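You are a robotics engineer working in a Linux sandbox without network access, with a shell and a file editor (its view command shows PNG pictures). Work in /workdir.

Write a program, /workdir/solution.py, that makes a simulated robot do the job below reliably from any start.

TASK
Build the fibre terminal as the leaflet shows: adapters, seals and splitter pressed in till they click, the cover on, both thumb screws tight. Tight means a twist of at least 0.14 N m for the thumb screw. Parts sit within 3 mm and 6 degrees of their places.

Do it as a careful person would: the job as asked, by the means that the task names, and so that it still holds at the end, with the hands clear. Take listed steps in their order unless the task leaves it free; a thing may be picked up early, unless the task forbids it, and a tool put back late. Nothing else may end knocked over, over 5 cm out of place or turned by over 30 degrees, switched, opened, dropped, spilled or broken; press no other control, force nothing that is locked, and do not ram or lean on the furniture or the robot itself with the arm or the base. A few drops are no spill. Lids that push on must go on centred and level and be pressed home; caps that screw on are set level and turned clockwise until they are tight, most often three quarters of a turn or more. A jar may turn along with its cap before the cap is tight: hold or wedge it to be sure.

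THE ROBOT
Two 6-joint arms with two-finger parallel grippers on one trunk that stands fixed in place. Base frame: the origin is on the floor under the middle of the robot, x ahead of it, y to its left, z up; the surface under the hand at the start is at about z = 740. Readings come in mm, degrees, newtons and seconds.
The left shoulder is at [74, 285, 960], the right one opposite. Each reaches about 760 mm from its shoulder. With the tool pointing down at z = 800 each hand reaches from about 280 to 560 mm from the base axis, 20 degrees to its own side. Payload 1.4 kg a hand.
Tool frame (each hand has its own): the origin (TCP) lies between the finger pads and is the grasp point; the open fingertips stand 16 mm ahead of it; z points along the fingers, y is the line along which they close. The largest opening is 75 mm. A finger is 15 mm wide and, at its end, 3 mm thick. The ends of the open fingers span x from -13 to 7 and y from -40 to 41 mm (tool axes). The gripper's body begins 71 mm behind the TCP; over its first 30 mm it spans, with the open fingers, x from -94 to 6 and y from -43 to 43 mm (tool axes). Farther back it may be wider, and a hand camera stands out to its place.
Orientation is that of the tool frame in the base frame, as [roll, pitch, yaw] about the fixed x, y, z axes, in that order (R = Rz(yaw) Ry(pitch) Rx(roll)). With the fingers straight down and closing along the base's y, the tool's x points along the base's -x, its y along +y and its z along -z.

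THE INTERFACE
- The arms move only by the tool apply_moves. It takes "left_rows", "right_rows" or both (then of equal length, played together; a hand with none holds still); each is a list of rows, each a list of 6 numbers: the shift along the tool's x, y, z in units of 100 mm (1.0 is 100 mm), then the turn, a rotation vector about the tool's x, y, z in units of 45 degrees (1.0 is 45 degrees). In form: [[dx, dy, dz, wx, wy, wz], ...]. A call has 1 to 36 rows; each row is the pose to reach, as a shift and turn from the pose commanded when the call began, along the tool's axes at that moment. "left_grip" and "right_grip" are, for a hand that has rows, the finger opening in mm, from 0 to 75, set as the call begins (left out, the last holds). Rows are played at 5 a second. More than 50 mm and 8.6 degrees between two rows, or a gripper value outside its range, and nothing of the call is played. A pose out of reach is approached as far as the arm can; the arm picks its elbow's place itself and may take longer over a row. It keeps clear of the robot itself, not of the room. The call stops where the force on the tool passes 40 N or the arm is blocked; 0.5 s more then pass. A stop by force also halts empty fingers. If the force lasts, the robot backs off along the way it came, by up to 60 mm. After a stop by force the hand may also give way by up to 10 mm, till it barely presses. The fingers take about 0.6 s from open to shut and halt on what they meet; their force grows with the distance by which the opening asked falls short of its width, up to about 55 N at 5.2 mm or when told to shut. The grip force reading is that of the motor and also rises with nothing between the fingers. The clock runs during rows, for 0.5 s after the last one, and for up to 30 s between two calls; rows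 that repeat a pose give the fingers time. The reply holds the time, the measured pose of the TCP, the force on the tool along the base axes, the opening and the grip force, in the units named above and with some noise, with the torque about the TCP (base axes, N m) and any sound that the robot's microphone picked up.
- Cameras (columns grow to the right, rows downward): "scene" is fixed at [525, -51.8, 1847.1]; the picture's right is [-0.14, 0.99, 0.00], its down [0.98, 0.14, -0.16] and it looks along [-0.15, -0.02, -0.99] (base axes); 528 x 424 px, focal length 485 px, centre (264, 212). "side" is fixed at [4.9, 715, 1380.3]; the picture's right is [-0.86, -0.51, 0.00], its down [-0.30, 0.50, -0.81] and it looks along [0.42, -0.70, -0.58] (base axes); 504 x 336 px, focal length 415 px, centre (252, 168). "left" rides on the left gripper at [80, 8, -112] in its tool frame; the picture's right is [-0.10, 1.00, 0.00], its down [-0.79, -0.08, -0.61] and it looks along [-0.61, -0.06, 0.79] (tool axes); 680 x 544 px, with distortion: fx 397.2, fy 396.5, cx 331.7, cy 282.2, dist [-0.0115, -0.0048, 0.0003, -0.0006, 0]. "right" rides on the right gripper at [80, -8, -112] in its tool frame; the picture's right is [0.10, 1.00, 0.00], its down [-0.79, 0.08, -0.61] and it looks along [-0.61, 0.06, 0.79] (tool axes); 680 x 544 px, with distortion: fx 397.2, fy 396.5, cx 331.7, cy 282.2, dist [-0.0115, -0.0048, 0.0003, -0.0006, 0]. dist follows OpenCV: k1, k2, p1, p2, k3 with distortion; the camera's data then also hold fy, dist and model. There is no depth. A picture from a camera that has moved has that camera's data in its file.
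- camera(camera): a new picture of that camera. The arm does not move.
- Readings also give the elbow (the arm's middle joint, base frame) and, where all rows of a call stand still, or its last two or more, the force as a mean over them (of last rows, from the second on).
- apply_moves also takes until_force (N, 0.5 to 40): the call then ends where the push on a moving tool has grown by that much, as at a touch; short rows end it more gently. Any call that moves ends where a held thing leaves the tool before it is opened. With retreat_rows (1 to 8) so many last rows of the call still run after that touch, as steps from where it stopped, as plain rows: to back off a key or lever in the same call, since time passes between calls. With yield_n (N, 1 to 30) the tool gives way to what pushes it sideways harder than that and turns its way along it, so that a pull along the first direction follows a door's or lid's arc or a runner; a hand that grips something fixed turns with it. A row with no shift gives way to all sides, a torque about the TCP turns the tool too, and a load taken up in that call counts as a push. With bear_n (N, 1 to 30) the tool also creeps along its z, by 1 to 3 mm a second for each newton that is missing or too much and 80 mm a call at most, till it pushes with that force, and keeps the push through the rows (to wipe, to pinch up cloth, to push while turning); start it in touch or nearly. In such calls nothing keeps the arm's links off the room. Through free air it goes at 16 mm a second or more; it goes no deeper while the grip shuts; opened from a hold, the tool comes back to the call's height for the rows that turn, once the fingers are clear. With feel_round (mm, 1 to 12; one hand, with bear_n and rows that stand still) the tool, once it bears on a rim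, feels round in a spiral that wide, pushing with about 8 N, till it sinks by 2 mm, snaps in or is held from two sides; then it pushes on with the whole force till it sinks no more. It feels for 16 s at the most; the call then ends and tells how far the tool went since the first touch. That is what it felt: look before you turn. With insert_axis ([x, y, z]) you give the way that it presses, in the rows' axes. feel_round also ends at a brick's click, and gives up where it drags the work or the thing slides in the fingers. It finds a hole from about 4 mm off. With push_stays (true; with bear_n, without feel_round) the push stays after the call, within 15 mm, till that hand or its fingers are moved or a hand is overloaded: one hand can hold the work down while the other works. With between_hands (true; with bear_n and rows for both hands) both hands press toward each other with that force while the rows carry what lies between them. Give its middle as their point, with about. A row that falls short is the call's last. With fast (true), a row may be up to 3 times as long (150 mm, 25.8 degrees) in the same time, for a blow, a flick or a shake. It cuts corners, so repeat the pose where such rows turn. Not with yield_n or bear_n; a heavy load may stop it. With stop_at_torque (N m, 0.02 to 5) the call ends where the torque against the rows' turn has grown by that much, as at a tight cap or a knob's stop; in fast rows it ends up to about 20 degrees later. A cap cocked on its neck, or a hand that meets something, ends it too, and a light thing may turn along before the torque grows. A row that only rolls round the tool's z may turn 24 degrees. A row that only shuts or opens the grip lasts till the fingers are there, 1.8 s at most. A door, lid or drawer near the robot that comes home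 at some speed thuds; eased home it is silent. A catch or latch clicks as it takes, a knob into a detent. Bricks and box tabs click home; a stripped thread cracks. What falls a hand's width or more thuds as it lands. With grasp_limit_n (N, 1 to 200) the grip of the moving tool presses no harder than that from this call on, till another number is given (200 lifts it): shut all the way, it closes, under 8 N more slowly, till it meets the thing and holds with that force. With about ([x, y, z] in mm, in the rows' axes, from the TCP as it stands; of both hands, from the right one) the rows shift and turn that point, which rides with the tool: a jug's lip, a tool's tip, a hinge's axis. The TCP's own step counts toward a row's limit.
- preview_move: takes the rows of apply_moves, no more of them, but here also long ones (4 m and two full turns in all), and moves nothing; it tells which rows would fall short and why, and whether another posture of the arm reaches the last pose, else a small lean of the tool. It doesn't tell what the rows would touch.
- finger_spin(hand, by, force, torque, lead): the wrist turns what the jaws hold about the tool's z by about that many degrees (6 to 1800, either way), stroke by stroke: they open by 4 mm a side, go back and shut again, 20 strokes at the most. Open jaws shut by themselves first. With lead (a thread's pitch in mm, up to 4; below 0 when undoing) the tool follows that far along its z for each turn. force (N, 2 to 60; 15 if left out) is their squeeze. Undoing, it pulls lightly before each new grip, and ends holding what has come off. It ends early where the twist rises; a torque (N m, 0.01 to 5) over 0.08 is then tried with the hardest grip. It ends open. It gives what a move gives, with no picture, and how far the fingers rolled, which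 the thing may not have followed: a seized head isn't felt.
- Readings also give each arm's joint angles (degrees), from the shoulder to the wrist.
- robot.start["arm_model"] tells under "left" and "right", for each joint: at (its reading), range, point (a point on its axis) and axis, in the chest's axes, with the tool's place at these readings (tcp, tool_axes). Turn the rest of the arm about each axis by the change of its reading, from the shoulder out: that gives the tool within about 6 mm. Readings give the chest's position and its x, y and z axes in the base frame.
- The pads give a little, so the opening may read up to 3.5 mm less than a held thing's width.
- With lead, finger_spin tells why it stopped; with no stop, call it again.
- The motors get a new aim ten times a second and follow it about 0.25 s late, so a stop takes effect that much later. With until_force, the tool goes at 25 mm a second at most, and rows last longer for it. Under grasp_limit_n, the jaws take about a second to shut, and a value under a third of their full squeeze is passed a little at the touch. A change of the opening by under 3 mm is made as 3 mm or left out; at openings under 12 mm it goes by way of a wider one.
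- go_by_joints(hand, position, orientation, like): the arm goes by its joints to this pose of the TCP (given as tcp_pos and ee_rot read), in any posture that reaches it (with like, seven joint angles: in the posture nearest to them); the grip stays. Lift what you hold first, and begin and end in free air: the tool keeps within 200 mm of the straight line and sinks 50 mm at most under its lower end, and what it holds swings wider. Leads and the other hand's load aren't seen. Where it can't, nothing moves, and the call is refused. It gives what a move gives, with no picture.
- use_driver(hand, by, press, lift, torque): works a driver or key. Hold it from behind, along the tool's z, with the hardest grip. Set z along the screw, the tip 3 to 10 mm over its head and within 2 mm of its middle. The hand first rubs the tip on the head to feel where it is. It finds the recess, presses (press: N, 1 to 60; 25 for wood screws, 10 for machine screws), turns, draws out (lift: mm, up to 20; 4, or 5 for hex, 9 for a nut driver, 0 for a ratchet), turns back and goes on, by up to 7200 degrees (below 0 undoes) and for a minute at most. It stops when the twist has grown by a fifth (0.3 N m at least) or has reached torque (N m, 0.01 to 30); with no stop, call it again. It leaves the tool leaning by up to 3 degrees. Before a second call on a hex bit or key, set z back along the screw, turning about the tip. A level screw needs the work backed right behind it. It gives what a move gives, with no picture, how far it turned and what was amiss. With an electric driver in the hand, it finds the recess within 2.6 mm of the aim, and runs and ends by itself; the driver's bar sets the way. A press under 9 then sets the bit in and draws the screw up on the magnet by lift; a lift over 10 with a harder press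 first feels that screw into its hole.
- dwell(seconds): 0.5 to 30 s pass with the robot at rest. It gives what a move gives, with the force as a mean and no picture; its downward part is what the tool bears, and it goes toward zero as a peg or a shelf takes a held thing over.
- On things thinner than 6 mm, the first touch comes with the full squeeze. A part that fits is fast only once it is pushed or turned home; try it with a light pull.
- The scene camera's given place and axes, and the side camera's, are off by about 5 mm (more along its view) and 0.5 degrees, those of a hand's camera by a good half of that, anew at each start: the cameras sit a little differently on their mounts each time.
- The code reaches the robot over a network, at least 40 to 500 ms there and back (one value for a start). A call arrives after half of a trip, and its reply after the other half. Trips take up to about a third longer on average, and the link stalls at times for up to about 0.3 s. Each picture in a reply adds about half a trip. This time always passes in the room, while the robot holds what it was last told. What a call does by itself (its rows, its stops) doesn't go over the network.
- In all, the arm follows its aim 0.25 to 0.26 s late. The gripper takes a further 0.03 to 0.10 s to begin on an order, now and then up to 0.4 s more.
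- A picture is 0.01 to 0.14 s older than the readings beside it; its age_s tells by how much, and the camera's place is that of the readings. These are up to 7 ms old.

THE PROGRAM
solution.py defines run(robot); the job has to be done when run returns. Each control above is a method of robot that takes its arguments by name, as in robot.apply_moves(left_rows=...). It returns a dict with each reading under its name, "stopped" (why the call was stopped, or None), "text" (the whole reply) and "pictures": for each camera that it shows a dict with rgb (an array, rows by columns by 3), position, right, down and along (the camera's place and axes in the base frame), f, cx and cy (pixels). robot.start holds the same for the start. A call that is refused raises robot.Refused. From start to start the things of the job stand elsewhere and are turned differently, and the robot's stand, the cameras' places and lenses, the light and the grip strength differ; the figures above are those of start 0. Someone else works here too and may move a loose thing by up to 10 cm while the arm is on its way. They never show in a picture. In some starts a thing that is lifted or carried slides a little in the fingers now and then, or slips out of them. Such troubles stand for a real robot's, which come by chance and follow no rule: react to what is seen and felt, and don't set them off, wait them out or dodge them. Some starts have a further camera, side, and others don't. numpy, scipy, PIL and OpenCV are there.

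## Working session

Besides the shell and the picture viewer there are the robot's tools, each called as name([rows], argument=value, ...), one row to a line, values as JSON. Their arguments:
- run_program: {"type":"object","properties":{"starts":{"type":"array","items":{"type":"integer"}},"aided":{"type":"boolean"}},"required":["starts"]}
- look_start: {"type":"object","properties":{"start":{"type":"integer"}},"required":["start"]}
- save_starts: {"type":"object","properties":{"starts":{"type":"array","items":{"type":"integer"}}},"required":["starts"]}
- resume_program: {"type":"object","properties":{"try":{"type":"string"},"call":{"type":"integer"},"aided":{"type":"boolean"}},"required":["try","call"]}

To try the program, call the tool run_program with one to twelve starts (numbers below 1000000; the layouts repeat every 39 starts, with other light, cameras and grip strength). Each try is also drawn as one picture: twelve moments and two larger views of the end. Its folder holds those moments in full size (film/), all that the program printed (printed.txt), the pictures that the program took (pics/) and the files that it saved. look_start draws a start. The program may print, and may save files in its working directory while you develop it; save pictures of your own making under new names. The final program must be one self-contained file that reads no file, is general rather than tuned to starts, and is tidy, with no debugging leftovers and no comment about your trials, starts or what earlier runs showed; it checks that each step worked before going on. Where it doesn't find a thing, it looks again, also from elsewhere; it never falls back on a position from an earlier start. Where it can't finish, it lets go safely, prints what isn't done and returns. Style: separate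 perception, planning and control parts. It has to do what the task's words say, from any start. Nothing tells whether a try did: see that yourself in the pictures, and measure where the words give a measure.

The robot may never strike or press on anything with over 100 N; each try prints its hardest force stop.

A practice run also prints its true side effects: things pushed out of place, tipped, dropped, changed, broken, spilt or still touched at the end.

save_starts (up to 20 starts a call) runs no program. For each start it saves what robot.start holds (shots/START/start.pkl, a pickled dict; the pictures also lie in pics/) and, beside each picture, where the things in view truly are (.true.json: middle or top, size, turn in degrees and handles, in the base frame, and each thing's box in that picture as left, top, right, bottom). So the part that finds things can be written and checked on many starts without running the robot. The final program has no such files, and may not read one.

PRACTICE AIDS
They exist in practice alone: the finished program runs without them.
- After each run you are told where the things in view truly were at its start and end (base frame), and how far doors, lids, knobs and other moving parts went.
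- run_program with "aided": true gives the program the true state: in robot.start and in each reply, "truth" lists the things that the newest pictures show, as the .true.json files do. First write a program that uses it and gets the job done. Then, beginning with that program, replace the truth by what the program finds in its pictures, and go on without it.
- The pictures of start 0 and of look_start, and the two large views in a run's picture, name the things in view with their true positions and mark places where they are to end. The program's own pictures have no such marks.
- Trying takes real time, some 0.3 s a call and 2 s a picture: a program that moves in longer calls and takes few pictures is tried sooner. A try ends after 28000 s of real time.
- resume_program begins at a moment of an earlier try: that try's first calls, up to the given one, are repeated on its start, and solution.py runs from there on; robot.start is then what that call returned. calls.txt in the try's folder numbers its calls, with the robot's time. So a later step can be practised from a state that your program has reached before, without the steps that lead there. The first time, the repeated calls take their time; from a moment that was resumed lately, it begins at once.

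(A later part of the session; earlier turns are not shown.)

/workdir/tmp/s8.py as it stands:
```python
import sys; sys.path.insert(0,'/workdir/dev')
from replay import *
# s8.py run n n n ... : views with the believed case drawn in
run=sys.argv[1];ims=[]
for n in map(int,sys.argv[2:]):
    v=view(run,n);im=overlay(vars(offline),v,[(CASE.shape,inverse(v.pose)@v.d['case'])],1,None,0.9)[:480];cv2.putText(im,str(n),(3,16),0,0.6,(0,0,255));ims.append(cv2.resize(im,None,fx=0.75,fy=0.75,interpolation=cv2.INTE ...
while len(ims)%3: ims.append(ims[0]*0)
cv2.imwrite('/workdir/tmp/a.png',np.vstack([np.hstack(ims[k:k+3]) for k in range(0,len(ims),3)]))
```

```bash
cd /workdir && sed -n 1,87p src/f_calibration.py; sed -n 100,130p src/f_calibration.py; python tmp/s8.py 038_start20 5 > /dev/null; python tmp/s8.py 039_start23 21 23 27 31 38 40
```

```text
# =============================================================================
# Perception: where the hands truly are
# =============================================================================

BACKLASH = np.array([0.15, 0.02, 0.04, 0.06, 0.03, 0.0])


def pose_error(pose, reference):
    """Shift and turn, in base axes, that lead from `reference` to `pose`."""
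    swing = Rotation.from_matrix(pose[:3, :3] @ reference[:3, :3].T).as_rotvec(degrees=True)
    return np.r_[pose[:3, 3] - reference[:3, 3], swing]


class Calibration:
    """Kalman filter over the errors of both arms and the place of a landmark that lies on the table.

    An arm's errors are: joint offsets, a twist at the shoulder, a twist at the tool,
    the sag of three joints, and a rest that holds only near the posture of the last look.
    """

    OFFSETS, SHOULDER, FLANGE, SAG, LOCAL = slice(0, 6), slice(6, 12), slice(12, 18), slice(18, 21), slice(21, 27)
    LANDMARK = np.arange(54, 57)
    LOCAL_SPREAD = np.array([0.05, 0.05, 0.05, 0.08, 0.08, 0.08])
    LOCAL_RANGE = 25.0
    SCATTER = (0.15, 0.15, 0.15, 0.04, 0.04, 0.04)

    def __init__(self):
        sigmas = np.r_[0.6, 1.0, 1.2, 3, 3, 3, 12, 12, 6, 0.2, 0.2, 0.2, 0.9, 0.5, 0.6, 0.1, 0.1, 0.1,
                       0.2, 0.35, 0.35, self.LOCAL_SPREAD]
        errors = np.zeros(len(sigmas))
        errors[self.SAG] = 0.3, 0.6, 1.0
        self.state, self.cov = np.r_[errors, errors, 0, 0, 0], spread(np.r_[sigmas, sigmas, 1, 1, 1])
        self.slots = {hand: k * len(errors) + np.arange(len(errors)) for k, hand in enumerate(SIDES)}
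        self.last_look = {}
        for hand, side in SIDES.items():
            home = pointing_down((430, -100 * side, TABLE + 60))
            self.last_look[hand] = joints = backward(hand, home)
            self._update(self.slots[hand], lambda x: pose_error(self._tool(hand, joints, x), home)[:3],
                         spread([5, 5, 5]))

    def _tool(self, hand, joints, errors):
        bent = joints + errors[self.OFFSETS]
        bent += errors[self.LOCAL] * np.exp(-np.linalg.norm(joints - self.last_look[hand]) / self.LOCAL_RANGE)
        bent[1:4] -= errors[self.SAG] * jacobian(hand, joints, (-44, 0, -120))[2, 1:4] / 5
        pivot = shoulder(hand)
        base = shift(*pivot) @ from_twist(errors[self.SHOULDER]) @ shift(*-pivot)
        return base @ forward(hand, bent) @ from_twist(errors[self.FLANGE])

    def _slopes(self, function, values):
        level = function(values)
        return level, np.column_stack([function(values + step) - level for step in 0.01 * np.eye(len(values))]) / 0.01

    def _update(self, slots, misfit, noise, gate=np.inf):
        """Iterated update toward misfit(state[slots]) = 0; refused where it is more than `gate` sigmas off."""
        state = self.state
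        for _ in range(3):
            miss, slopes = self._slopes(misfit, state[slots])
            surprise = slopes @ (state - self.state)[slots] - miss
            cross = self.cov[:, slots] @ slopes.T
            weight = np.linalg.inv(slopes @ cross[slots] + noise)
            previous, state = state, self.state + cross @ weight @ surprise
            if np.abs(state - previous).max() < 0.5:
                break
        if surprise @ weight @ surprise > gate ** 2:
            return False
        cov = self.cov - cross @ weight @ cross.T
        self.state, self.cov = state, (cov + cov.T) / 2
        return True

    def tool(self, hand, joints):
        """True pose of the tool at these joint readings."""
        return self._tool(hand, joints, self.state[self.slots[hand]])

    def joints(self, hand, pose):
        """Joint readings at which the tool truly has this pose."""
        aim = pose
        for _ in range(4):
            joints = backward(hand, aim)
            aim = pose @ inverse(self.tool(hand, joints)) @ forward(hand, joints)
        return backward(hand, aim)

    def postures(self, hand, poses):
        """The same for a stack of poses, to within a degree."""
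        errors, pivot = self.state[self.slots[hand]], shoulder(hand)
        base = shift(*pivot) @ from_twist(errors[self.SHOULDER]) @ shift(*-pivot)
        return backward(hand, inverse(base) @ poses @ inverse(from_twist(errors[self.FLANGE]))) - errors[self.OFFSETS]

        x, y, yaw = self.state[self.LANDMARK]
        return planar(x, y, TABLE, yaw)

    def _arrive(self, hand, joints):
        """Carry the local part of an arm's errors over to a new posture."""
        kept = np.exp(-np.linalg.norm(joints - self.last_look[hand]) / self.LOCAL_RANGE)
        local = self.slots[hand][self.LOCAL]
        self.state[local] *= kept
        self.cov[local] *= kept
        self.cov[:, local] *= kept
        self.cov[local, local] += (1 - kept ** 2) * self.LOCAL_SPREAD ** 2
        self.last_look[hand] = joints

    def _sight(self, hand, joints):
        """The slots that a look depends on, and the landmark's pose in the tool frame as a function of them."""
        self._arrive(hand, joints)
        slots = np.r_[self.slots[hand], self.LANDMARK]
        return slots, lambda x: inverse(self._tool(hand, joints, x[:-3])) @ planar(x[-3], x[-2], TABLE, x[-1])

    def expect(self, hand, joints):
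        """The landmark's pose in the tool frame, and the covariance of its own twist."""
        slots, sight = self._sight(hand, joints)
        pose = sight(self.state[slots])
        _, slopes = self._slopes(lambda x: to_twist(inverse(pose) @ sight(x)), self.state[slots])
        return pose, slopes @ self.cov[np.ix_(slots, slots)] @ slopes.T + spread(self.SCATTER, inverse(pose))

    def observe(self, hand, joints, pose, cov, gate=np.inf):
        """Take in that the landmark was seen at `pose` in the tool frame. Tells whether that was credible."""
        slots, sight = self._sight(hand, joints)
        return self._update(slots, lambda x: to_twist(inverse(pose) @ sight(x)),
                            cov + spread(self.SCATTER, inverse(pose)), gate)
```

View /workdir/tmp/a.png

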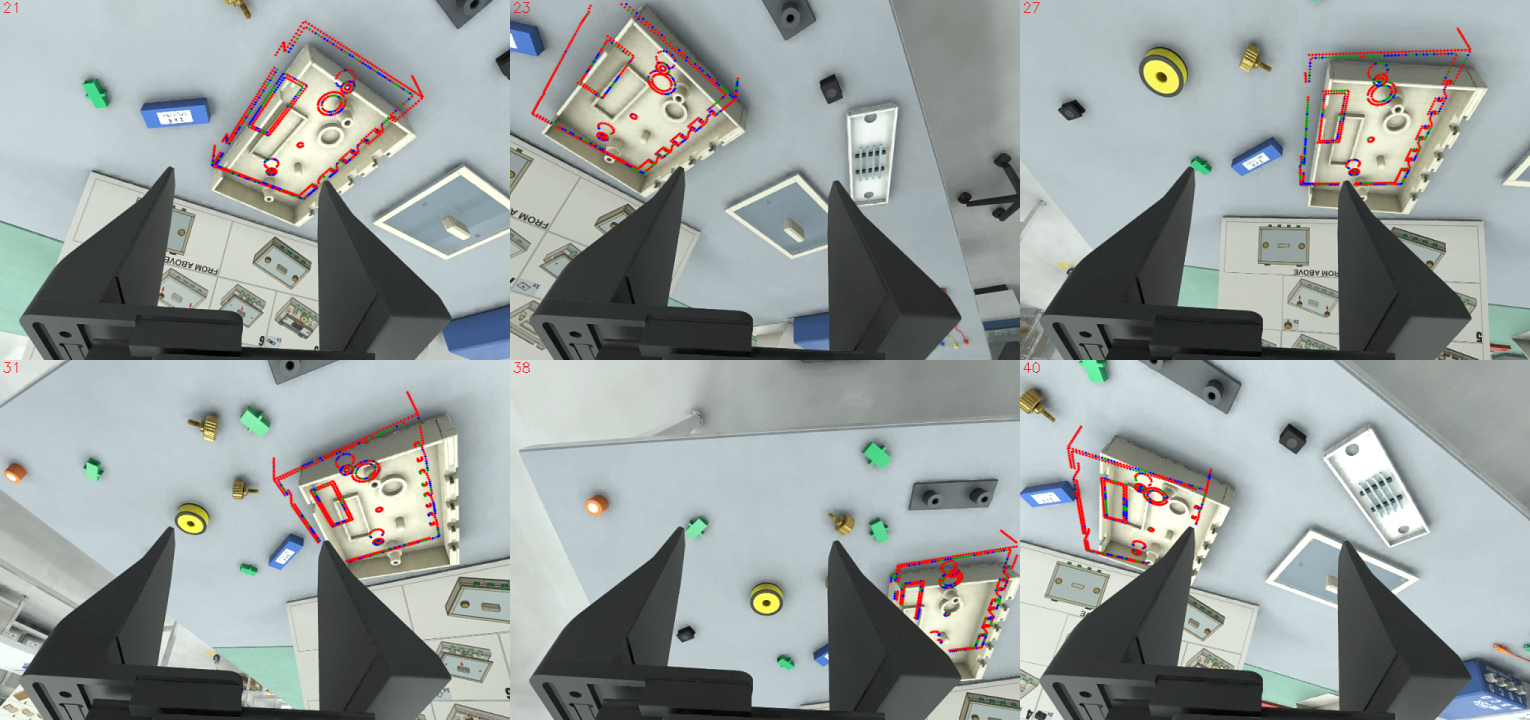

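```bash
cd /workdir && ls && wc -l src/*.py
```

```text
build.py
dev
pics
runs
shots
solution.py
src
src_old
start0
tmp
tools_common.py
   120 src/a_geometry.py
   153 src/b_shape.py
   198 src/c_edges.py
   317 src/d_things.py
    69 src/e_kinematics.py
   130 src/f_calibration.py
    83 src/g_sight.py
   142 src/h_arm.py
   135 src/i_chart.py
   203 src/j_world.py
    98 src/k_grasps.py
    76 src/l_terrain.py
   372 src/m_planner.py
   414 src/n_hand.py
   234 src/o_job.py
    93 src/z_dev.py
  2837 total
```

```bash
cd /workdir && cat src/j_world.py
```

```text
# =============================================================================
# Perception: what is known of the table and the things on it
# =============================================================================

WEAK_FIT, GOOD_FIT, SURE_FIT = 0.42, 0.55, 0.72


class World:
    """The loose things, the seats that are filled, and where there is table. The case is the calibration's landmark."""

    def __init__(self, calibration):
        self.calibration = calibration
        self.loose, self.filled, self.proud, self.last_lost = [], [], [], None
        self.turned, self.failures = Counter(), Counter()
        self.table, self.specks, self.trodden, self.unclear = np.zeros((4, *CHART_SIZE), bool)
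        self._case, self.case_lost = Thing(CASE, CASE.rests[0], np.eye(4)), True

    @property
    def case(self):
        self._case.spot = self.calibration.landmark
        return self._case

    def seated(self, seat):
        return Thing(seat.kind, seat.kind.rests[0], self.calibration.landmark @ seat.place)

    @property
    def things(self):
        return [self.case, *map(self.seated, self.filled), *self.loose]

    def of_kind(self, kind):
        return [thing for thing in self.loose if thing.kind is kind]

    def missing(self, kind):
        return kind.count - sum(thing.kind is kind for thing in self.things)

    def unfilled(self, seats):
        return [seat for seat in seats if seat not in self.filled]

    def copy(self):
        """A world to try things out in."""
        other = copy(self)
        other.calibration, other._case = deepcopy(self.calibration), copy(self._case)
        other.loose, other.filled = list(self.loose), list(self.filled)
        return other

    def imagine(self, hop, seats=None):
        """Take a hop as made."""
        if hop.thing.kind is CASE:
            return self.calibration.place_landmark(hop.spot)
        self.loose.remove(hop.thing)
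        if hop.goal is None:
            self.loose.append(Thing(hop.thing.kind, hop.grasp.end, hop.spot))
        else:
            self.filled.append(seats[hop.goal])

    def overlook(self, views):
        """Find the case in any of a fixed camera's pictures."""
        found = [pair[0] for pair in (spot_large(view, Chart(view), CASE, slant=1.0) for view in views) if pair]
        best = max(found, key=lambda thing: thing.quality, default=None)
        self.case_lost = best is None or best.quality < GOOD_FIT
        self.calibration.place_landmark(shift(450, 0, TABLE) if self.case_lost else best.spot, (10, 10, 1.5))

    def chart_table(self, views):
        """Chart the table afresh from a fixed camera's pictures, set right by where the case shows in them."""
        guess = inverse(views[0].pose) @ self.case.pose
        fit = max((search(view, CASE.shape, [guess], spread((15, 15, 2, 0.5, 0.5, 2)), 16) for view in views),
                  key=lambda fit: fit.quality)
        for view in views if fit.quality > GOOD_FIT else ():
            view.pose = shift(*(self.case.spot - view.pose @ fit.pose)[:2, 3]) @ view.pose
        self.table = largest(grown(grown(np.any([Chart(view).paints["table"] for view in views], 0), -4), 4))
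        self.specks = grown(grown(self.table, 30), -30) & ~self.table

    def see_case(self, view, unchecked=()):
        """Follow the case, or the cover on it, in a hand's picture, and calibrate by it. Tells whether it was seen."""
        shape, place = built_shape(tuple(self.filled), unchecked)
        expected, cov = self.calibration.expect(view.hand, view.joints)
        guess, into = inverse(view.mount) @ expected @ place, twist_map(inverse(place))
        doubt = np.sqrt(np.trace(cov[:3, :3]))
        if not self.case_lost and len(visible_edges(view, shape, guess).points) < 70:
            return False
        yaws = (-8, -4, 0, 4, 8) if doubt > 8 else (-2.5, 0, 2.5) if doubt > 2.5 else (0,)
        wide = 4 * into @ cov @ into.T + spread((1, 1, 1, 0.3, 0.3, 0.3))
        fit = search(view, shape, [guess @ turn(2, yaw) for yaw in yaws], wide, min(8 + 5 * doubt, 70), flat=True)
        if fit.quality < SURE_FIT:
            other = self._find_case(view, shape, place, guess, doubt)
            fit = other if other and other.count >= 150 and other.quality > fit.quality + 0.05 else fit
        fit = refine(view, shape, fit.pose, fit.pose, spread((6, 6, 6, 2, 2, 2)), (2.5, 1.5, 1.5))
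        trace("case", view.tag, quality=fit.quality, n=fit.count, doubt=doubt, off=to_twist(inverse(guess) @ fit.pose))  # DEV
        if fit.quality < GOOD_FIT or fit.count < 60:
            grazing = view.pose[2, 3] < TABLE + 110
            return grazing and fit.quality > WEAK_FIT and np.all(np.less(gap(guess, fit.pose), (6, 2)))
        sight = (view.hand, view.joints, view.mount @ fit.pose @ inverse(place),
                 twist_map(place) @ fit.cov @ twist_map(place).T)
        if not self.calibration.observe(*sight, gate=7):
            if fit.count < 150:
                return False
            trace("case re-placed")  # DEV
            self.calibration.place_landmark(view.pose @ fit.pose @ inverse(place), (30, 30, 10))
            if not self.calibration.observe(*sight, gate=12):
                return False
        view.pose = self.calibration.tool(view.hand, view.joints) @ view.mount
        self.case_lost = False
        return True

    def _find_case(self, view, shape, place, guess, doubt):
        """The best fit anywhere in the picture. A cover, which looks alike both ways, is taken not to have turned round."""
        kind = COVER if any(seat.kind is COVER for seat in self.filled) else CASE
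        found = spot_large(view, Chart(view), kind, slant=np.clip(doubt / 4, 0.6, 4), level=place[2, 3])
        twins = [pose for pose in found[1].pose @ turns(2) if kind is CASE or pose[:3, 0] @ guess[:3, 0] > 0] if found else []
        return search(view, shape, twins, spread((3, 3, 2, 1, 1, 2)), 8, flat=True) if twins else None

    def take_in(self, view):
        """Bring the loose things up to date with a hand's picture."""
        chart = Chart(view)
        self.table |= largest(grown(grown(chart.paints["table"], -4), 4))
        self.unclear &= ~grown(chart.shown, -20)
        taken = np.zeros(CHART_SIZE, bool)
        for seat in self.filled:
            if seat.kind is not COVER:
                taken |= grown(chart.outline(self.seated(seat)), 5)
        for kind in LOOSE_KINDS:
            self.loose = [thing for thing in self.loose if thing.kind is not kind or not self._gone(chart, thing)]
            if sum(seat.kind is kind for seat in self.filled) < kind.count:
                (self._take_large if kind.pattern else self._take_small)(view, chart, kind, taken)
            for thing in self.of_kind(kind):
                self.trodden |= footprint(thing.points)
                if kind is not COVER:
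                    taken |= grown(chart.outline(thing), 3)
        self.trodden |= footprint(self.case.points)

    def _gone(self, chart, thing):
        """Whether bare table shows in its place, or it was only a piece of a larger thing of the same paint."""
        if any(other.kind.pattern and other.kind.paint == thing.kind.paint and other is not thing
               and footprint(other.points)[cells(thing.middle)] for other in self.loose):
            return True
        outline = chart.outline(thing)
        return chart.paints["table"][outline].mean() > 0.5 and chart.paints[thing.kind.paint][outline].mean() < 0.03

    def _adopt(self, old, new):
        trace("saw", new.kind.name, new.rest.roll, at=new.middle, yaw=heading(new.spot[:3, 0]), q=new.quality, d=new.doubt, old=old and new.middle - old.middle)  # DEV
        if old is None:
            self.loose.append(new)
        else:
            old.become(new)

    def _take_large(self, view, chart, kind, taken):
        old = next(iter(self.of_kind(kind)), None)
        if old is not None:
            if chart.shown[chart.outline(old)].mean() < 0.5:
                return
            new, _ = locate(view, [old], 4 + old.doubt)
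            if new.quality > GOOD_FIT:
                if new.doubt < old.doubt or np.linalg.norm(new.middle - old.middle) > 5:
                    self._adopt(old, new)
                return
        found = spot_large(view, chart, kind, taken)
        if found and found[0].quality > GOOD_FIT and chart.shown[chart.outline(found[0])].mean() > 0.6:
            self._adopt(old, found[0])

    def _take_small(self, view, chart, kind, taken):
        for middle in chart.blobs(kind, taken):
            seen = [(np.linalg.norm(middle - GRID[chart.outline(thing)].mean(0)), k, thing)
                    for k, thing in enumerate(self.of_kind(kind))]
            apart, _, old = min(seen, default=(np.inf, 0, None))
            doubt = chart.distance[cells(middle)] / 80
            if doubt > 6.5 or (apart < 8 and doubt > 0.85 * old.doubt):
                continue
            spot = self._spot_behind(chart, middle)
            new, _ = locate(view, any_way(kind, spot), 9)
            outline = chart.outline(new)
            around = grown(outline, 16) & ~outline & chart.shown
            painted = min(chart.paints[kind.paint][outline].mean() / kind.fill, 1)
            on_leaflet = middle[0] > 580 and chart.paints["table"][around].mean() < 0.3 and spot[2, 3] == TABLE
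            if new.quality > GOOD_FIT and new.quality * painted > 0.5 and not on_leaflet:
                self._adopt(old if apart < 18 else None, new)

    def _spot_behind(self, chart, point):
        """Where a small thing lies that shows at this point of the chart: on the highest face along the line of sight."""
        faces, spot = {CASE: CASE_FLOOR, DECK: 3.5, COVER: 12.1, HOLDER: 3.0}, np.r_[point, TABLE]
        for thing in self.things:
            if thing.kind in faces:
                level = thing.spot[2, 3] + faces[thing.kind]
                place = point + (chart.eye[:2] - point) * (level - TABLE) / (chart.eye[2] - chart.HEIGHT)
                if level > spot[2] and footprint(thing.points)[cells(place)]:
                    spot = np.r_[place, level]
        return shift(*spot)

    def examine(self, view, thing, reach):
        """Measure one loose thing from close by. Tells whether it is still there."""
        new, _ = locate(view, [thing] if reach < 4 or thing.kind.pattern else any_way(thing.kind, thing.spot), reach)
        trace("examined", new.kind.name, new.rest.roll, at=new.middle, yaw=heading(new.spot[:3, 0]), q=new.quality, moved=new.middle - thing.middle)  # DEV
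        if new.quality > GOOD_FIT:
            thing.become(new)
        return new.quality > GOOD_FIT

    def in_seat(self, view, seat, doubt):
        """The part as it shows in its seat, and by how much its highest corner is over the seated height; or None."""
        due, camera = self.seated(seat), inverse(view.pose)
        guesses = [camera @ raised(due.pose, height) for height in np.arange(0, seat.mouth + 3, 3)]
        fit = search(view, seat.kind.shape, guesses, spread((doubt, doubt, 3, 2, 2, 1 + doubt / 2)), 3 + 4 * doubt)
        moved = carry(view.pose @ fit.pose, seat.kind.points) - due.points
        trace("in seat", seat.kind.name, q=fit.quality, n=fit.count, off=to_twist(inverse(due.pose) @ view.pose @ fit.pose), top=moved[:, 2].max())  # DEV
        return (due.at(view.pose @ fit.pose), moved[:, 2].max()) if fit.quality > 0.45 else None
```

```bash
cd /workdir && cat src/c_edges.py && cat src/f_calibration.py
```

```text
# =============================================================================
# Perception: fitting edge models to pictures
# =============================================================================


class View:
    """One picture with its lens, and a mask of what the hand hides in it."""

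    def __init__(self, picture):
        self.rgb = np.asarray(picture["rgb"], np.float32)
        self.smooth = cv2.GaussianBlur(self.rgb, (0, 0), 0.6)
        self.focal = np.array([picture["f"], picture.get("fy", picture["f"])], float)
        self.centre = np.array([picture["cx"], picture["cy"]], float) - 0.5
        self.lens = np.array(picture.get("dist", np.zeros(5)), float)
        axes = np.column_stack([picture["right"], picture["down"], picture["along"]])
        u, _, vt = np.linalg.svd(axes)
        self.pose = frame(u @ vt, picture["position"])
        self.hidden = np.zeros(self.rgb.shape[:2], np.uint8)

    def project(self, points):
        """Pixels of points given in the camera's frame."""
        xy = points[..., :2] / np.maximum(points[..., 2:], 1.0)
        x, y = xy[..., 0], xy[..., 1]
        r2 = np.minimum(x * x + y * y, 3.0)
        k1, k2, p1, p2, k3 = self.lens
        radial = 1 + r2 * (k1 + r2 * (k2 + r2 * k3))
        bent = np.stack([x * radial + 2 * p1 * x * y + p2 * (r2 + 2 * x * x),
                         y * radial + p1 * (r2 + 2 * y * y) + 2 * p2 * x * y], -1)
        return bent * self.focal + self.centre

    def hide(self, points, border=3, mask=None):
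        """Mask the convex outline of points given in the camera's frame."""
        mask = self.hidden if mask is None else mask
        hull = cv2.convexHull(np.clip(self.project(points), -3000, 3000).round().astype(np.int32))
        cv2.fillConvexPoly(mask, hull, 1)
        if border:
            cv2.polylines(mask, [hull], True, 1, 2 * border + 1)

    def shows(self, pixels, mask=None, border=4):
        mask = self.hidden if mask is None else mask
        rows, cols = mask.shape
        inside = np.all((pixels >= border) & (pixels < [cols - border, rows - border]), -1)
        at = np.clip(pixels.round().astype(int), 0, [cols - 1, rows - 1])
        return inside & (mask[at[..., 1], at[..., 0]] == 0)

    def colours(self, pixels):
        grid = np.asarray(pixels, np.float32).reshape(len(pixels), -1, 2)
        found = cv2.remap(self.smooth, grid, None, cv2.INTER_LINEAR, borderMode=cv2.BORDER_REPLICATE)
        return found.reshape(*np.shape(pixels)[:-1], 3)


@dataclass
class Edges:
    """Edge samples of a shape as one camera sees them."""
    points: np.ndarray
    tangents: np.ndarray
    inward: np.ndarray
    contrast: np.ndarray
    index: np.ndarray

    def only(self, keep):
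        return Edges(*(a[keep] for a in (self.points, self.tangents, self.inward, self.contrast, self.index)))

    def in_picture(self, view, pose):
        """Points in the camera's frame, their pixels, and the normals toward each edge's own face."""
        points = carry(pose, self.points)
        pixels = view.project(points)
        along = unit(view.project(points + 0.2 * self.tangents @ pose[:3, :3].T) - pixels)
        normals = np.c_[-along[:, 1], along[:, 0]]
        side = view.project(points + 0.2 * self.inward @ pose[:3, :3].T) - pixels
        return points, pixels, normals * np.where(np.sum(side * normals, 1) < 0, -1, 1)[:, None]


def visible_edges(view, shape, pose):
    """The edges of `shape` at `pose` (in the camera's frame) that show, with the colour step due at each."""
    eye = inverse(pose)[:3, 3]
    up = pose[:3, :3].T @ view.pose[2, :3]
    points, tangents, normal_a, normal_b, inward_a, inward_b, colour_a, colour_b, style = shape.samples(eye)
    by_hue, creases, hollow = style.T > 0
    sight = unit(eye - points)
    facing_a, facing_b = np.sum(normal_a * sight, 1), np.sum(normal_b * sight, 1)
    front_a, front_b = facing_a > 0, facing_b > 0
    lit_a = colour_a * (0.68 + 0.32 * normal_a @ up)[:, None]
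    lit_b = colour_b * (0.68 + 0.32 * normal_b @ up)[:, None]
    own = np.where(front_a[:, None], lit_a, lit_b)
    other = np.where((front_a & front_b)[:, None], lit_b, TABLE_COLOUR)
    inward = np.where(front_a[:, None], inward_a, inward_b)
    step = own - other
    step -= (by_hue * step.mean(1))[:, None]
    grazing = front_a & front_b & (np.minimum(facing_a, facing_b) < 0.12)
    keep = (front_a | front_b) & ~grazing & (np.linalg.norm(step, axis=1) > 7)
    keep &= creases | (front_a != front_b) | np.all(normal_a == normal_b, 1)
    keep &= np.abs(np.sum(tangents * sight, 1)) < 0.95
    in_camera = carry(pose, points)
    keep &= (in_camera[:, 2] > 30) & view.shows(view.project(in_camera))
    keep[keep] = ~shape.blocks(points[keep], sight[keep])
    outline = keep & ~hollow & (front_a != front_b)
    keep[outline] = ~shape.blocks(points[outline], -sight[outline])
    return Edges(points, tangents, inward, unit(step), np.arange(len(points))).only(keep)


def edge_responses(view, pixels, normals, contrast, offsets):
    """Strength of the due colour step at offsets along each normal, in [0, 1), and its raw size."""
    along = np.c_[normals[:, 1], -normals[:, 0]]
    line = pixels[:, None] + offsets[None, :, None] * normals[:, None]
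    colours = sum(view.colours(line + k * along[:, None]) for k in (-1.2, 0, 1.2)) / 3
    slope = np.gradient(np.einsum("nkc,nc->nk", colours, contrast), offsets, axis=1)
    relative = np.maximum(slope, 0) / (colours.mean(2) + 25)
    return relative / (relative + 0.025), slope


def match_edges(view, pixels, normals, contrast, reach):
    """Offset along each normal to the likeliest edge within `reach` pixels, and its strength."""
    offsets = np.arange(-np.ceil(reach) - 1, np.ceil(reach) + 1.1, 0.5)
    strength, slope = edge_responses(view, pixels, normals, contrast, offsets)
    peak = (slope[:, 1:-1] >= slope[:, :-2]) & (slope[:, 1:-1] > slope[:, 2:])
    nearness = np.exp(-0.5 * (offsets[1:-1] / (0.6 * reach + 0.5)) ** 2)
    merit = peak * strength[:, 1:-1] ** 2 * nearness
    best, rows = merit.argmax(1) + 1, np.arange(len(pixels))
    before, at, after = (slope[rows, best + k] for k in (-1, 0, 1))
    fine = np.clip(0.5 * (before - after) / np.minimum(before - 2 * at + after, -1e-6), -0.5, 0.5)
    return offsets[best] + 0.5 * fine, np.where(merit.max(1) > 0, strength[rows, best], 0)


def edge_jacobian(view, pose, edges, points, normals):
    """How far each edge moves along its normal per unit of the shape's own twist."""
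    lens = np.c_[normals * view.focal, -np.sum(normals * view.focal * points[:, :2], 1) / points[:, 2]]
    by_shift = (lens / points[:, 2:]) @ pose[:3, :3]
    return np.c_[by_shift, np.radians(np.cross(edges.points, by_shift))]


@dataclass
class Fit:
    pose: np.ndarray
    cov: np.ndarray
    quality: float
    count: int


def refine(view, shape, start, prior, cov, reaches):
    """Pull the shape's pose from `start` onto the picture's edges, held by the prior and its covariance."""
    pose, belief = start, np.linalg.inv(cov)
    for reach in reaches:
        edges = visible_edges(view, shape, pose)
        if len(edges.points) < 12:
            return Fit(prior, cov, 0.0, 0)
        _, pixels, normals = edges.in_picture(view, pose)
        offsets, strength = match_edges(view, pixels, normals, edges.contrast, reach)
        found = pixels + offsets[:, None] * normals
        noise = 0.35 * np.sqrt(max(len(pixels) / 25, 1))
        for _ in range(4):
            points = carry(pose, edges.points)
            miss = np.sum((found - view.project(points)) * normals, 1)
            weight = strength ** 2 / (1 + (miss / (0.35 * reach)) ** 2) / noise ** 2
            jac = edge_jacobian(view, pose, edges, points, normals)
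            info = jac.T @ (jac * weight[:, None]) + belief
            pull = jac.T @ (weight * miss) - belief @ to_twist(inverse(prior) @ pose)
            pose = pose @ from_twist(np.linalg.solve(info, pull))
    quality = np.mean(np.minimum(strength / 0.5, 1) * np.exp(-0.5 * (miss / 0.8) ** 2))
    return Fit(pose, np.linalg.inv(info), float(quality), len(miss))


def slide(view, shape, pose, reach, keep=1, flat=False):
    """The best few poses that shift the shape by up to `reach` pixels, with their scores.

    It is shifted across the picture, or if flat, along its own x and y.
    """
    edges = visible_edges(view, shape, pose)
    if len(edges.points) < 12:
        return []
    edges = edges.only(np.linspace(0, len(edges.points) - 1, min(len(edges.points), 220)).astype(int))
    points, pixels, normals = edges.in_picture(view, pose)
    middle, reach = points.mean(0), int(np.ceil(reach))
    pixel = middle[2] / view.focal
    levers = edge_jacobian(view, pose, edges, points, normals)[:, :2] * pixel if flat else normals
    steps = np.arange(-reach, reach + 0.1, 1.0 if reach < 15 else 2.0)
    moves = np.stack(np.meshgrid(steps, steps), -1)
    across = (moves @ levers.T).round().astype(int)
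    span = np.abs(across).max() + 1
    strength, _ = edge_responses(view, pixels, normals, edges.contrast, np.arange(-span, span + 1.0))
    strength = cv2.dilate(strength.astype(np.float32), np.ones((1, 3), np.uint8))
    score = strength[np.arange(len(pixels)), across + span].mean(-1).astype(np.float32)
    tops = np.argwhere(score >= cv2.dilate(score, np.ones((5, 5), np.uint8)))
    found = []
    for at in sorted(map(tuple, tops), key=lambda at: -score[at])[:keep]:
        move = np.r_[moves[at] * pixel, 0]
        swing = np.degrees(np.cross(unit(middle), unit(middle + move)))
        found.append((float(score[at]), pose @ shift(*move) if flat else from_twist(np.r_[0, 0, 0, swing]) @ pose))
    return found


def search(view, shape, guesses, cov, reach, tries=3, flat=False):
    """Best fit from any of the guessed poses, each of which may be `reach` pixels off."""
    keep = 1 if len(guesses) > 8 else 2
    starts = [(*start, guess) for guess in guesses for start in slide(view, shape, guess, reach, keep, flat)]
    starts.sort(key=lambda start: -start[0])
    fits = [refine(view, shape, pose, guess, cov, (6, 4, 2.5, 1.5, 1.5)) for _, pose, guess in starts[:tries]]
    return max(fits, key=lambda fit: fit.quality, default=Fit(guesses[0], cov, 0.0, 0))
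# =============================================================================
# Perception: where the hands truly are
# =============================================================================

BACKLASH = np.array([0.15, 0.02, 0.04, 0.06, 0.03, 0.0])


def pose_error(pose, reference):
    """Shift and turn, in base axes, that lead from `reference` to `pose`."""
    swing = Rotation.from_matrix(pose[:3, :3] @ reference[:3, :3].T).as_rotvec(degrees=True)
    return np.r_[pose[:3, 3] - reference[:3, 3], swing]


class Calibration:
    """Kalman filter over the errors of both arms and the place of a landmark that lies on the table.

    An arm's errors are: joint offsets, a twist at the shoulder, a twist at the tool,
    the sag of three joints, and a rest that holds only near the posture of the last look.
    """

    OFFSETS, SHOULDER, FLANGE, SAG, LOCAL = slice(0, 6), slice(6, 12), slice(12, 18), slice(18, 21), slice(21, 27)
    LANDMARK = np.arange(54, 57)
    LOCAL_SPREAD = np.array([0.05, 0.05, 0.05, 0.08, 0.08, 0.08])
    LOCAL_RANGE = 25.0
    SCATTER = (0.15, 0.15, 0.15, 0.04, 0.04, 0.04)

    def __init__(self):
        sigmas = np.r_[0.6, 1.0, 1.2, 3, 3, 3, 12, 12, 6, 0.2, 0.2, 0.2, 0.9, 0.5, 0.6, 0.1, 0.1, 0.1,
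                       0.2, 0.35, 0.35, self.LOCAL_SPREAD]
        errors = np.zeros(len(sigmas))
        errors[self.SAG] = 0.3, 0.6, 1.0
        self.state, self.cov = np.r_[errors, errors, 0, 0, 0], spread(np.r_[sigmas, sigmas, 1, 1, 1])
        self.slots = {hand: k * len(errors) + np.arange(len(errors)) for k, hand in enumerate(SIDES)}
        self.last_look = {}
        for hand, side in SIDES.items():
            home = pointing_down((430, -100 * side, TABLE + 60))
            self.last_look[hand] = joints = backward(hand, home)
            self._update(self.slots[hand], lambda x: pose_error(self._tool(hand, joints, x), home)[:3],
                         spread([5, 5, 5]))

    def _tool(self, hand, joints, errors):
        bent = joints + errors[self.OFFSETS]
        bent += errors[self.LOCAL] * np.exp(-np.linalg.norm(joints - self.last_look[hand]) / self.LOCAL_RANGE)
        bent[1:4] -= errors[self.SAG] * jacobian(hand, joints, (-44, 0, -120))[2, 1:4] / 5
        pivot = shoulder(hand)
        base = shift(*pivot) @ from_twist(errors[self.SHOULDER]) @ shift(*-pivot)
        return base @ forward(hand, bent) @ from_twist(errors[self.FLANGE])

    def _slopes(self, function, values):
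        level = function(values)
        return level, np.column_stack([function(values + step) - level for step in 0.01 * np.eye(len(values))]) / 0.01

    def _update(self, slots, misfit, noise, gate=np.inf):
        """Iterated update toward misfit(state[slots]) = 0; refused where it is more than `gate` sigmas off."""
        state = self.state
        for _ in range(3):
            miss, slopes = self._slopes(misfit, state[slots])
            surprise = slopes @ (state - self.state)[slots] - miss
            cross = self.cov[:, slots] @ slopes.T
            weight = np.linalg.inv(slopes @ cross[slots] + noise)
            previous, state = state, self.state + cross @ weight @ surprise
            if np.abs(state - previous).max() < 0.5:
                break
        if surprise @ weight @ surprise > gate ** 2:
            return False
        cov = self.cov - cross @ weight @ cross.T
        self.state, self.cov = state, (cov + cov.T) / 2
        return True

    def tool(self, hand, joints):
        """True pose of the tool at these joint readings."""
        return self._tool(hand, joints, self.state[self.slots[hand]])

    def joints(self, hand, pose):
        """Joint readings at which the tool truly has this pose."""
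        aim = pose
        for _ in range(4):
            joints = backward(hand, aim)
            aim = pose @ inverse(self.tool(hand, joints)) @ forward(hand, joints)
        return backward(hand, aim)

    def postures(self, hand, poses):
        """The same for a stack of poses, to within a degree."""
        errors, pivot = self.state[self.slots[hand]], shoulder(hand)
        base = shift(*pivot) @ from_twist(errors[self.SHOULDER]) @ shift(*-pivot)
        return backward(hand, inverse(base) @ poses @ inverse(from_twist(errors[self.FLANGE]))) - errors[self.OFFSETS]

    def place_landmark(self, pose, doubt=(5, 5, 3)):
        """Start the landmark afresh, with the deviations of its x, y and yaw."""
        self.state[self.LANDMARK] = *pose[:2, 3], heading(pose[:3, 0])
        self.cov[self.LANDMARK], self.cov[:, self.LANDMARK] = 0, 0
        self.loosen(doubt)

    def loosen(self, doubt):
        """Allow for the landmark having moved by about this much in x, y and yaw."""
        self.cov[self.LANDMARK, self.LANDMARK] += np.square(doubt)

    @property
    def landmark(self):
        x, y, yaw = self.state[self.LANDMARK]
        return planar(x, y, TABLE, yaw)

    def _arrive(self, hand, joints):
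        """Carry the local part of an arm's errors over to a new posture."""
        kept = np.exp(-np.linalg.norm(joints - self.last_look[hand]) / self.LOCAL_RANGE)
        local = self.slots[hand][self.LOCAL]
        self.state[local] *= kept
        self.cov[local] *= kept
        self.cov[:, local] *= kept
        self.cov[local, local] += (1 - kept ** 2) * self.LOCAL_SPREAD ** 2
        self.last_look[hand] = joints

    def _sight(self, hand, joints):
        """The slots that a look depends on, and the landmark's pose in the tool frame as a function of them."""
        self._arrive(hand, joints)
        slots = np.r_[self.slots[hand], self.LANDMARK]
        return slots, lambda x: inverse(self._tool(hand, joints, x[:-3])) @ planar(x[-3], x[-2], TABLE, x[-1])

    def expect(self, hand, joints):
        """The landmark's pose in the tool frame, and the covariance of its own twist."""
        slots, sight = self._sight(hand, joints)
        pose = sight(self.state[slots])
        _, slopes = self._slopes(lambda x: to_twist(inverse(pose) @ sight(x)), self.state[slots])
        return pose, slopes @ self.cov[np.ix_(slots, slots)] @ slopes.T + spread(self.SCATTER, inverse(pose))

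    def observe(self, hand, joints, pose, cov, gate=np.inf):
        """Take in that the landmark was seen at `pose` in the tool frame. Tells whether that was credible."""
        slots, sight = self._sight(hand, joints)
        return self._update(slots, lambda x: to_twist(inverse(pose) @ sight(x)),
                            cov + spread(self.SCATTER, inverse(pose)), gate)
```

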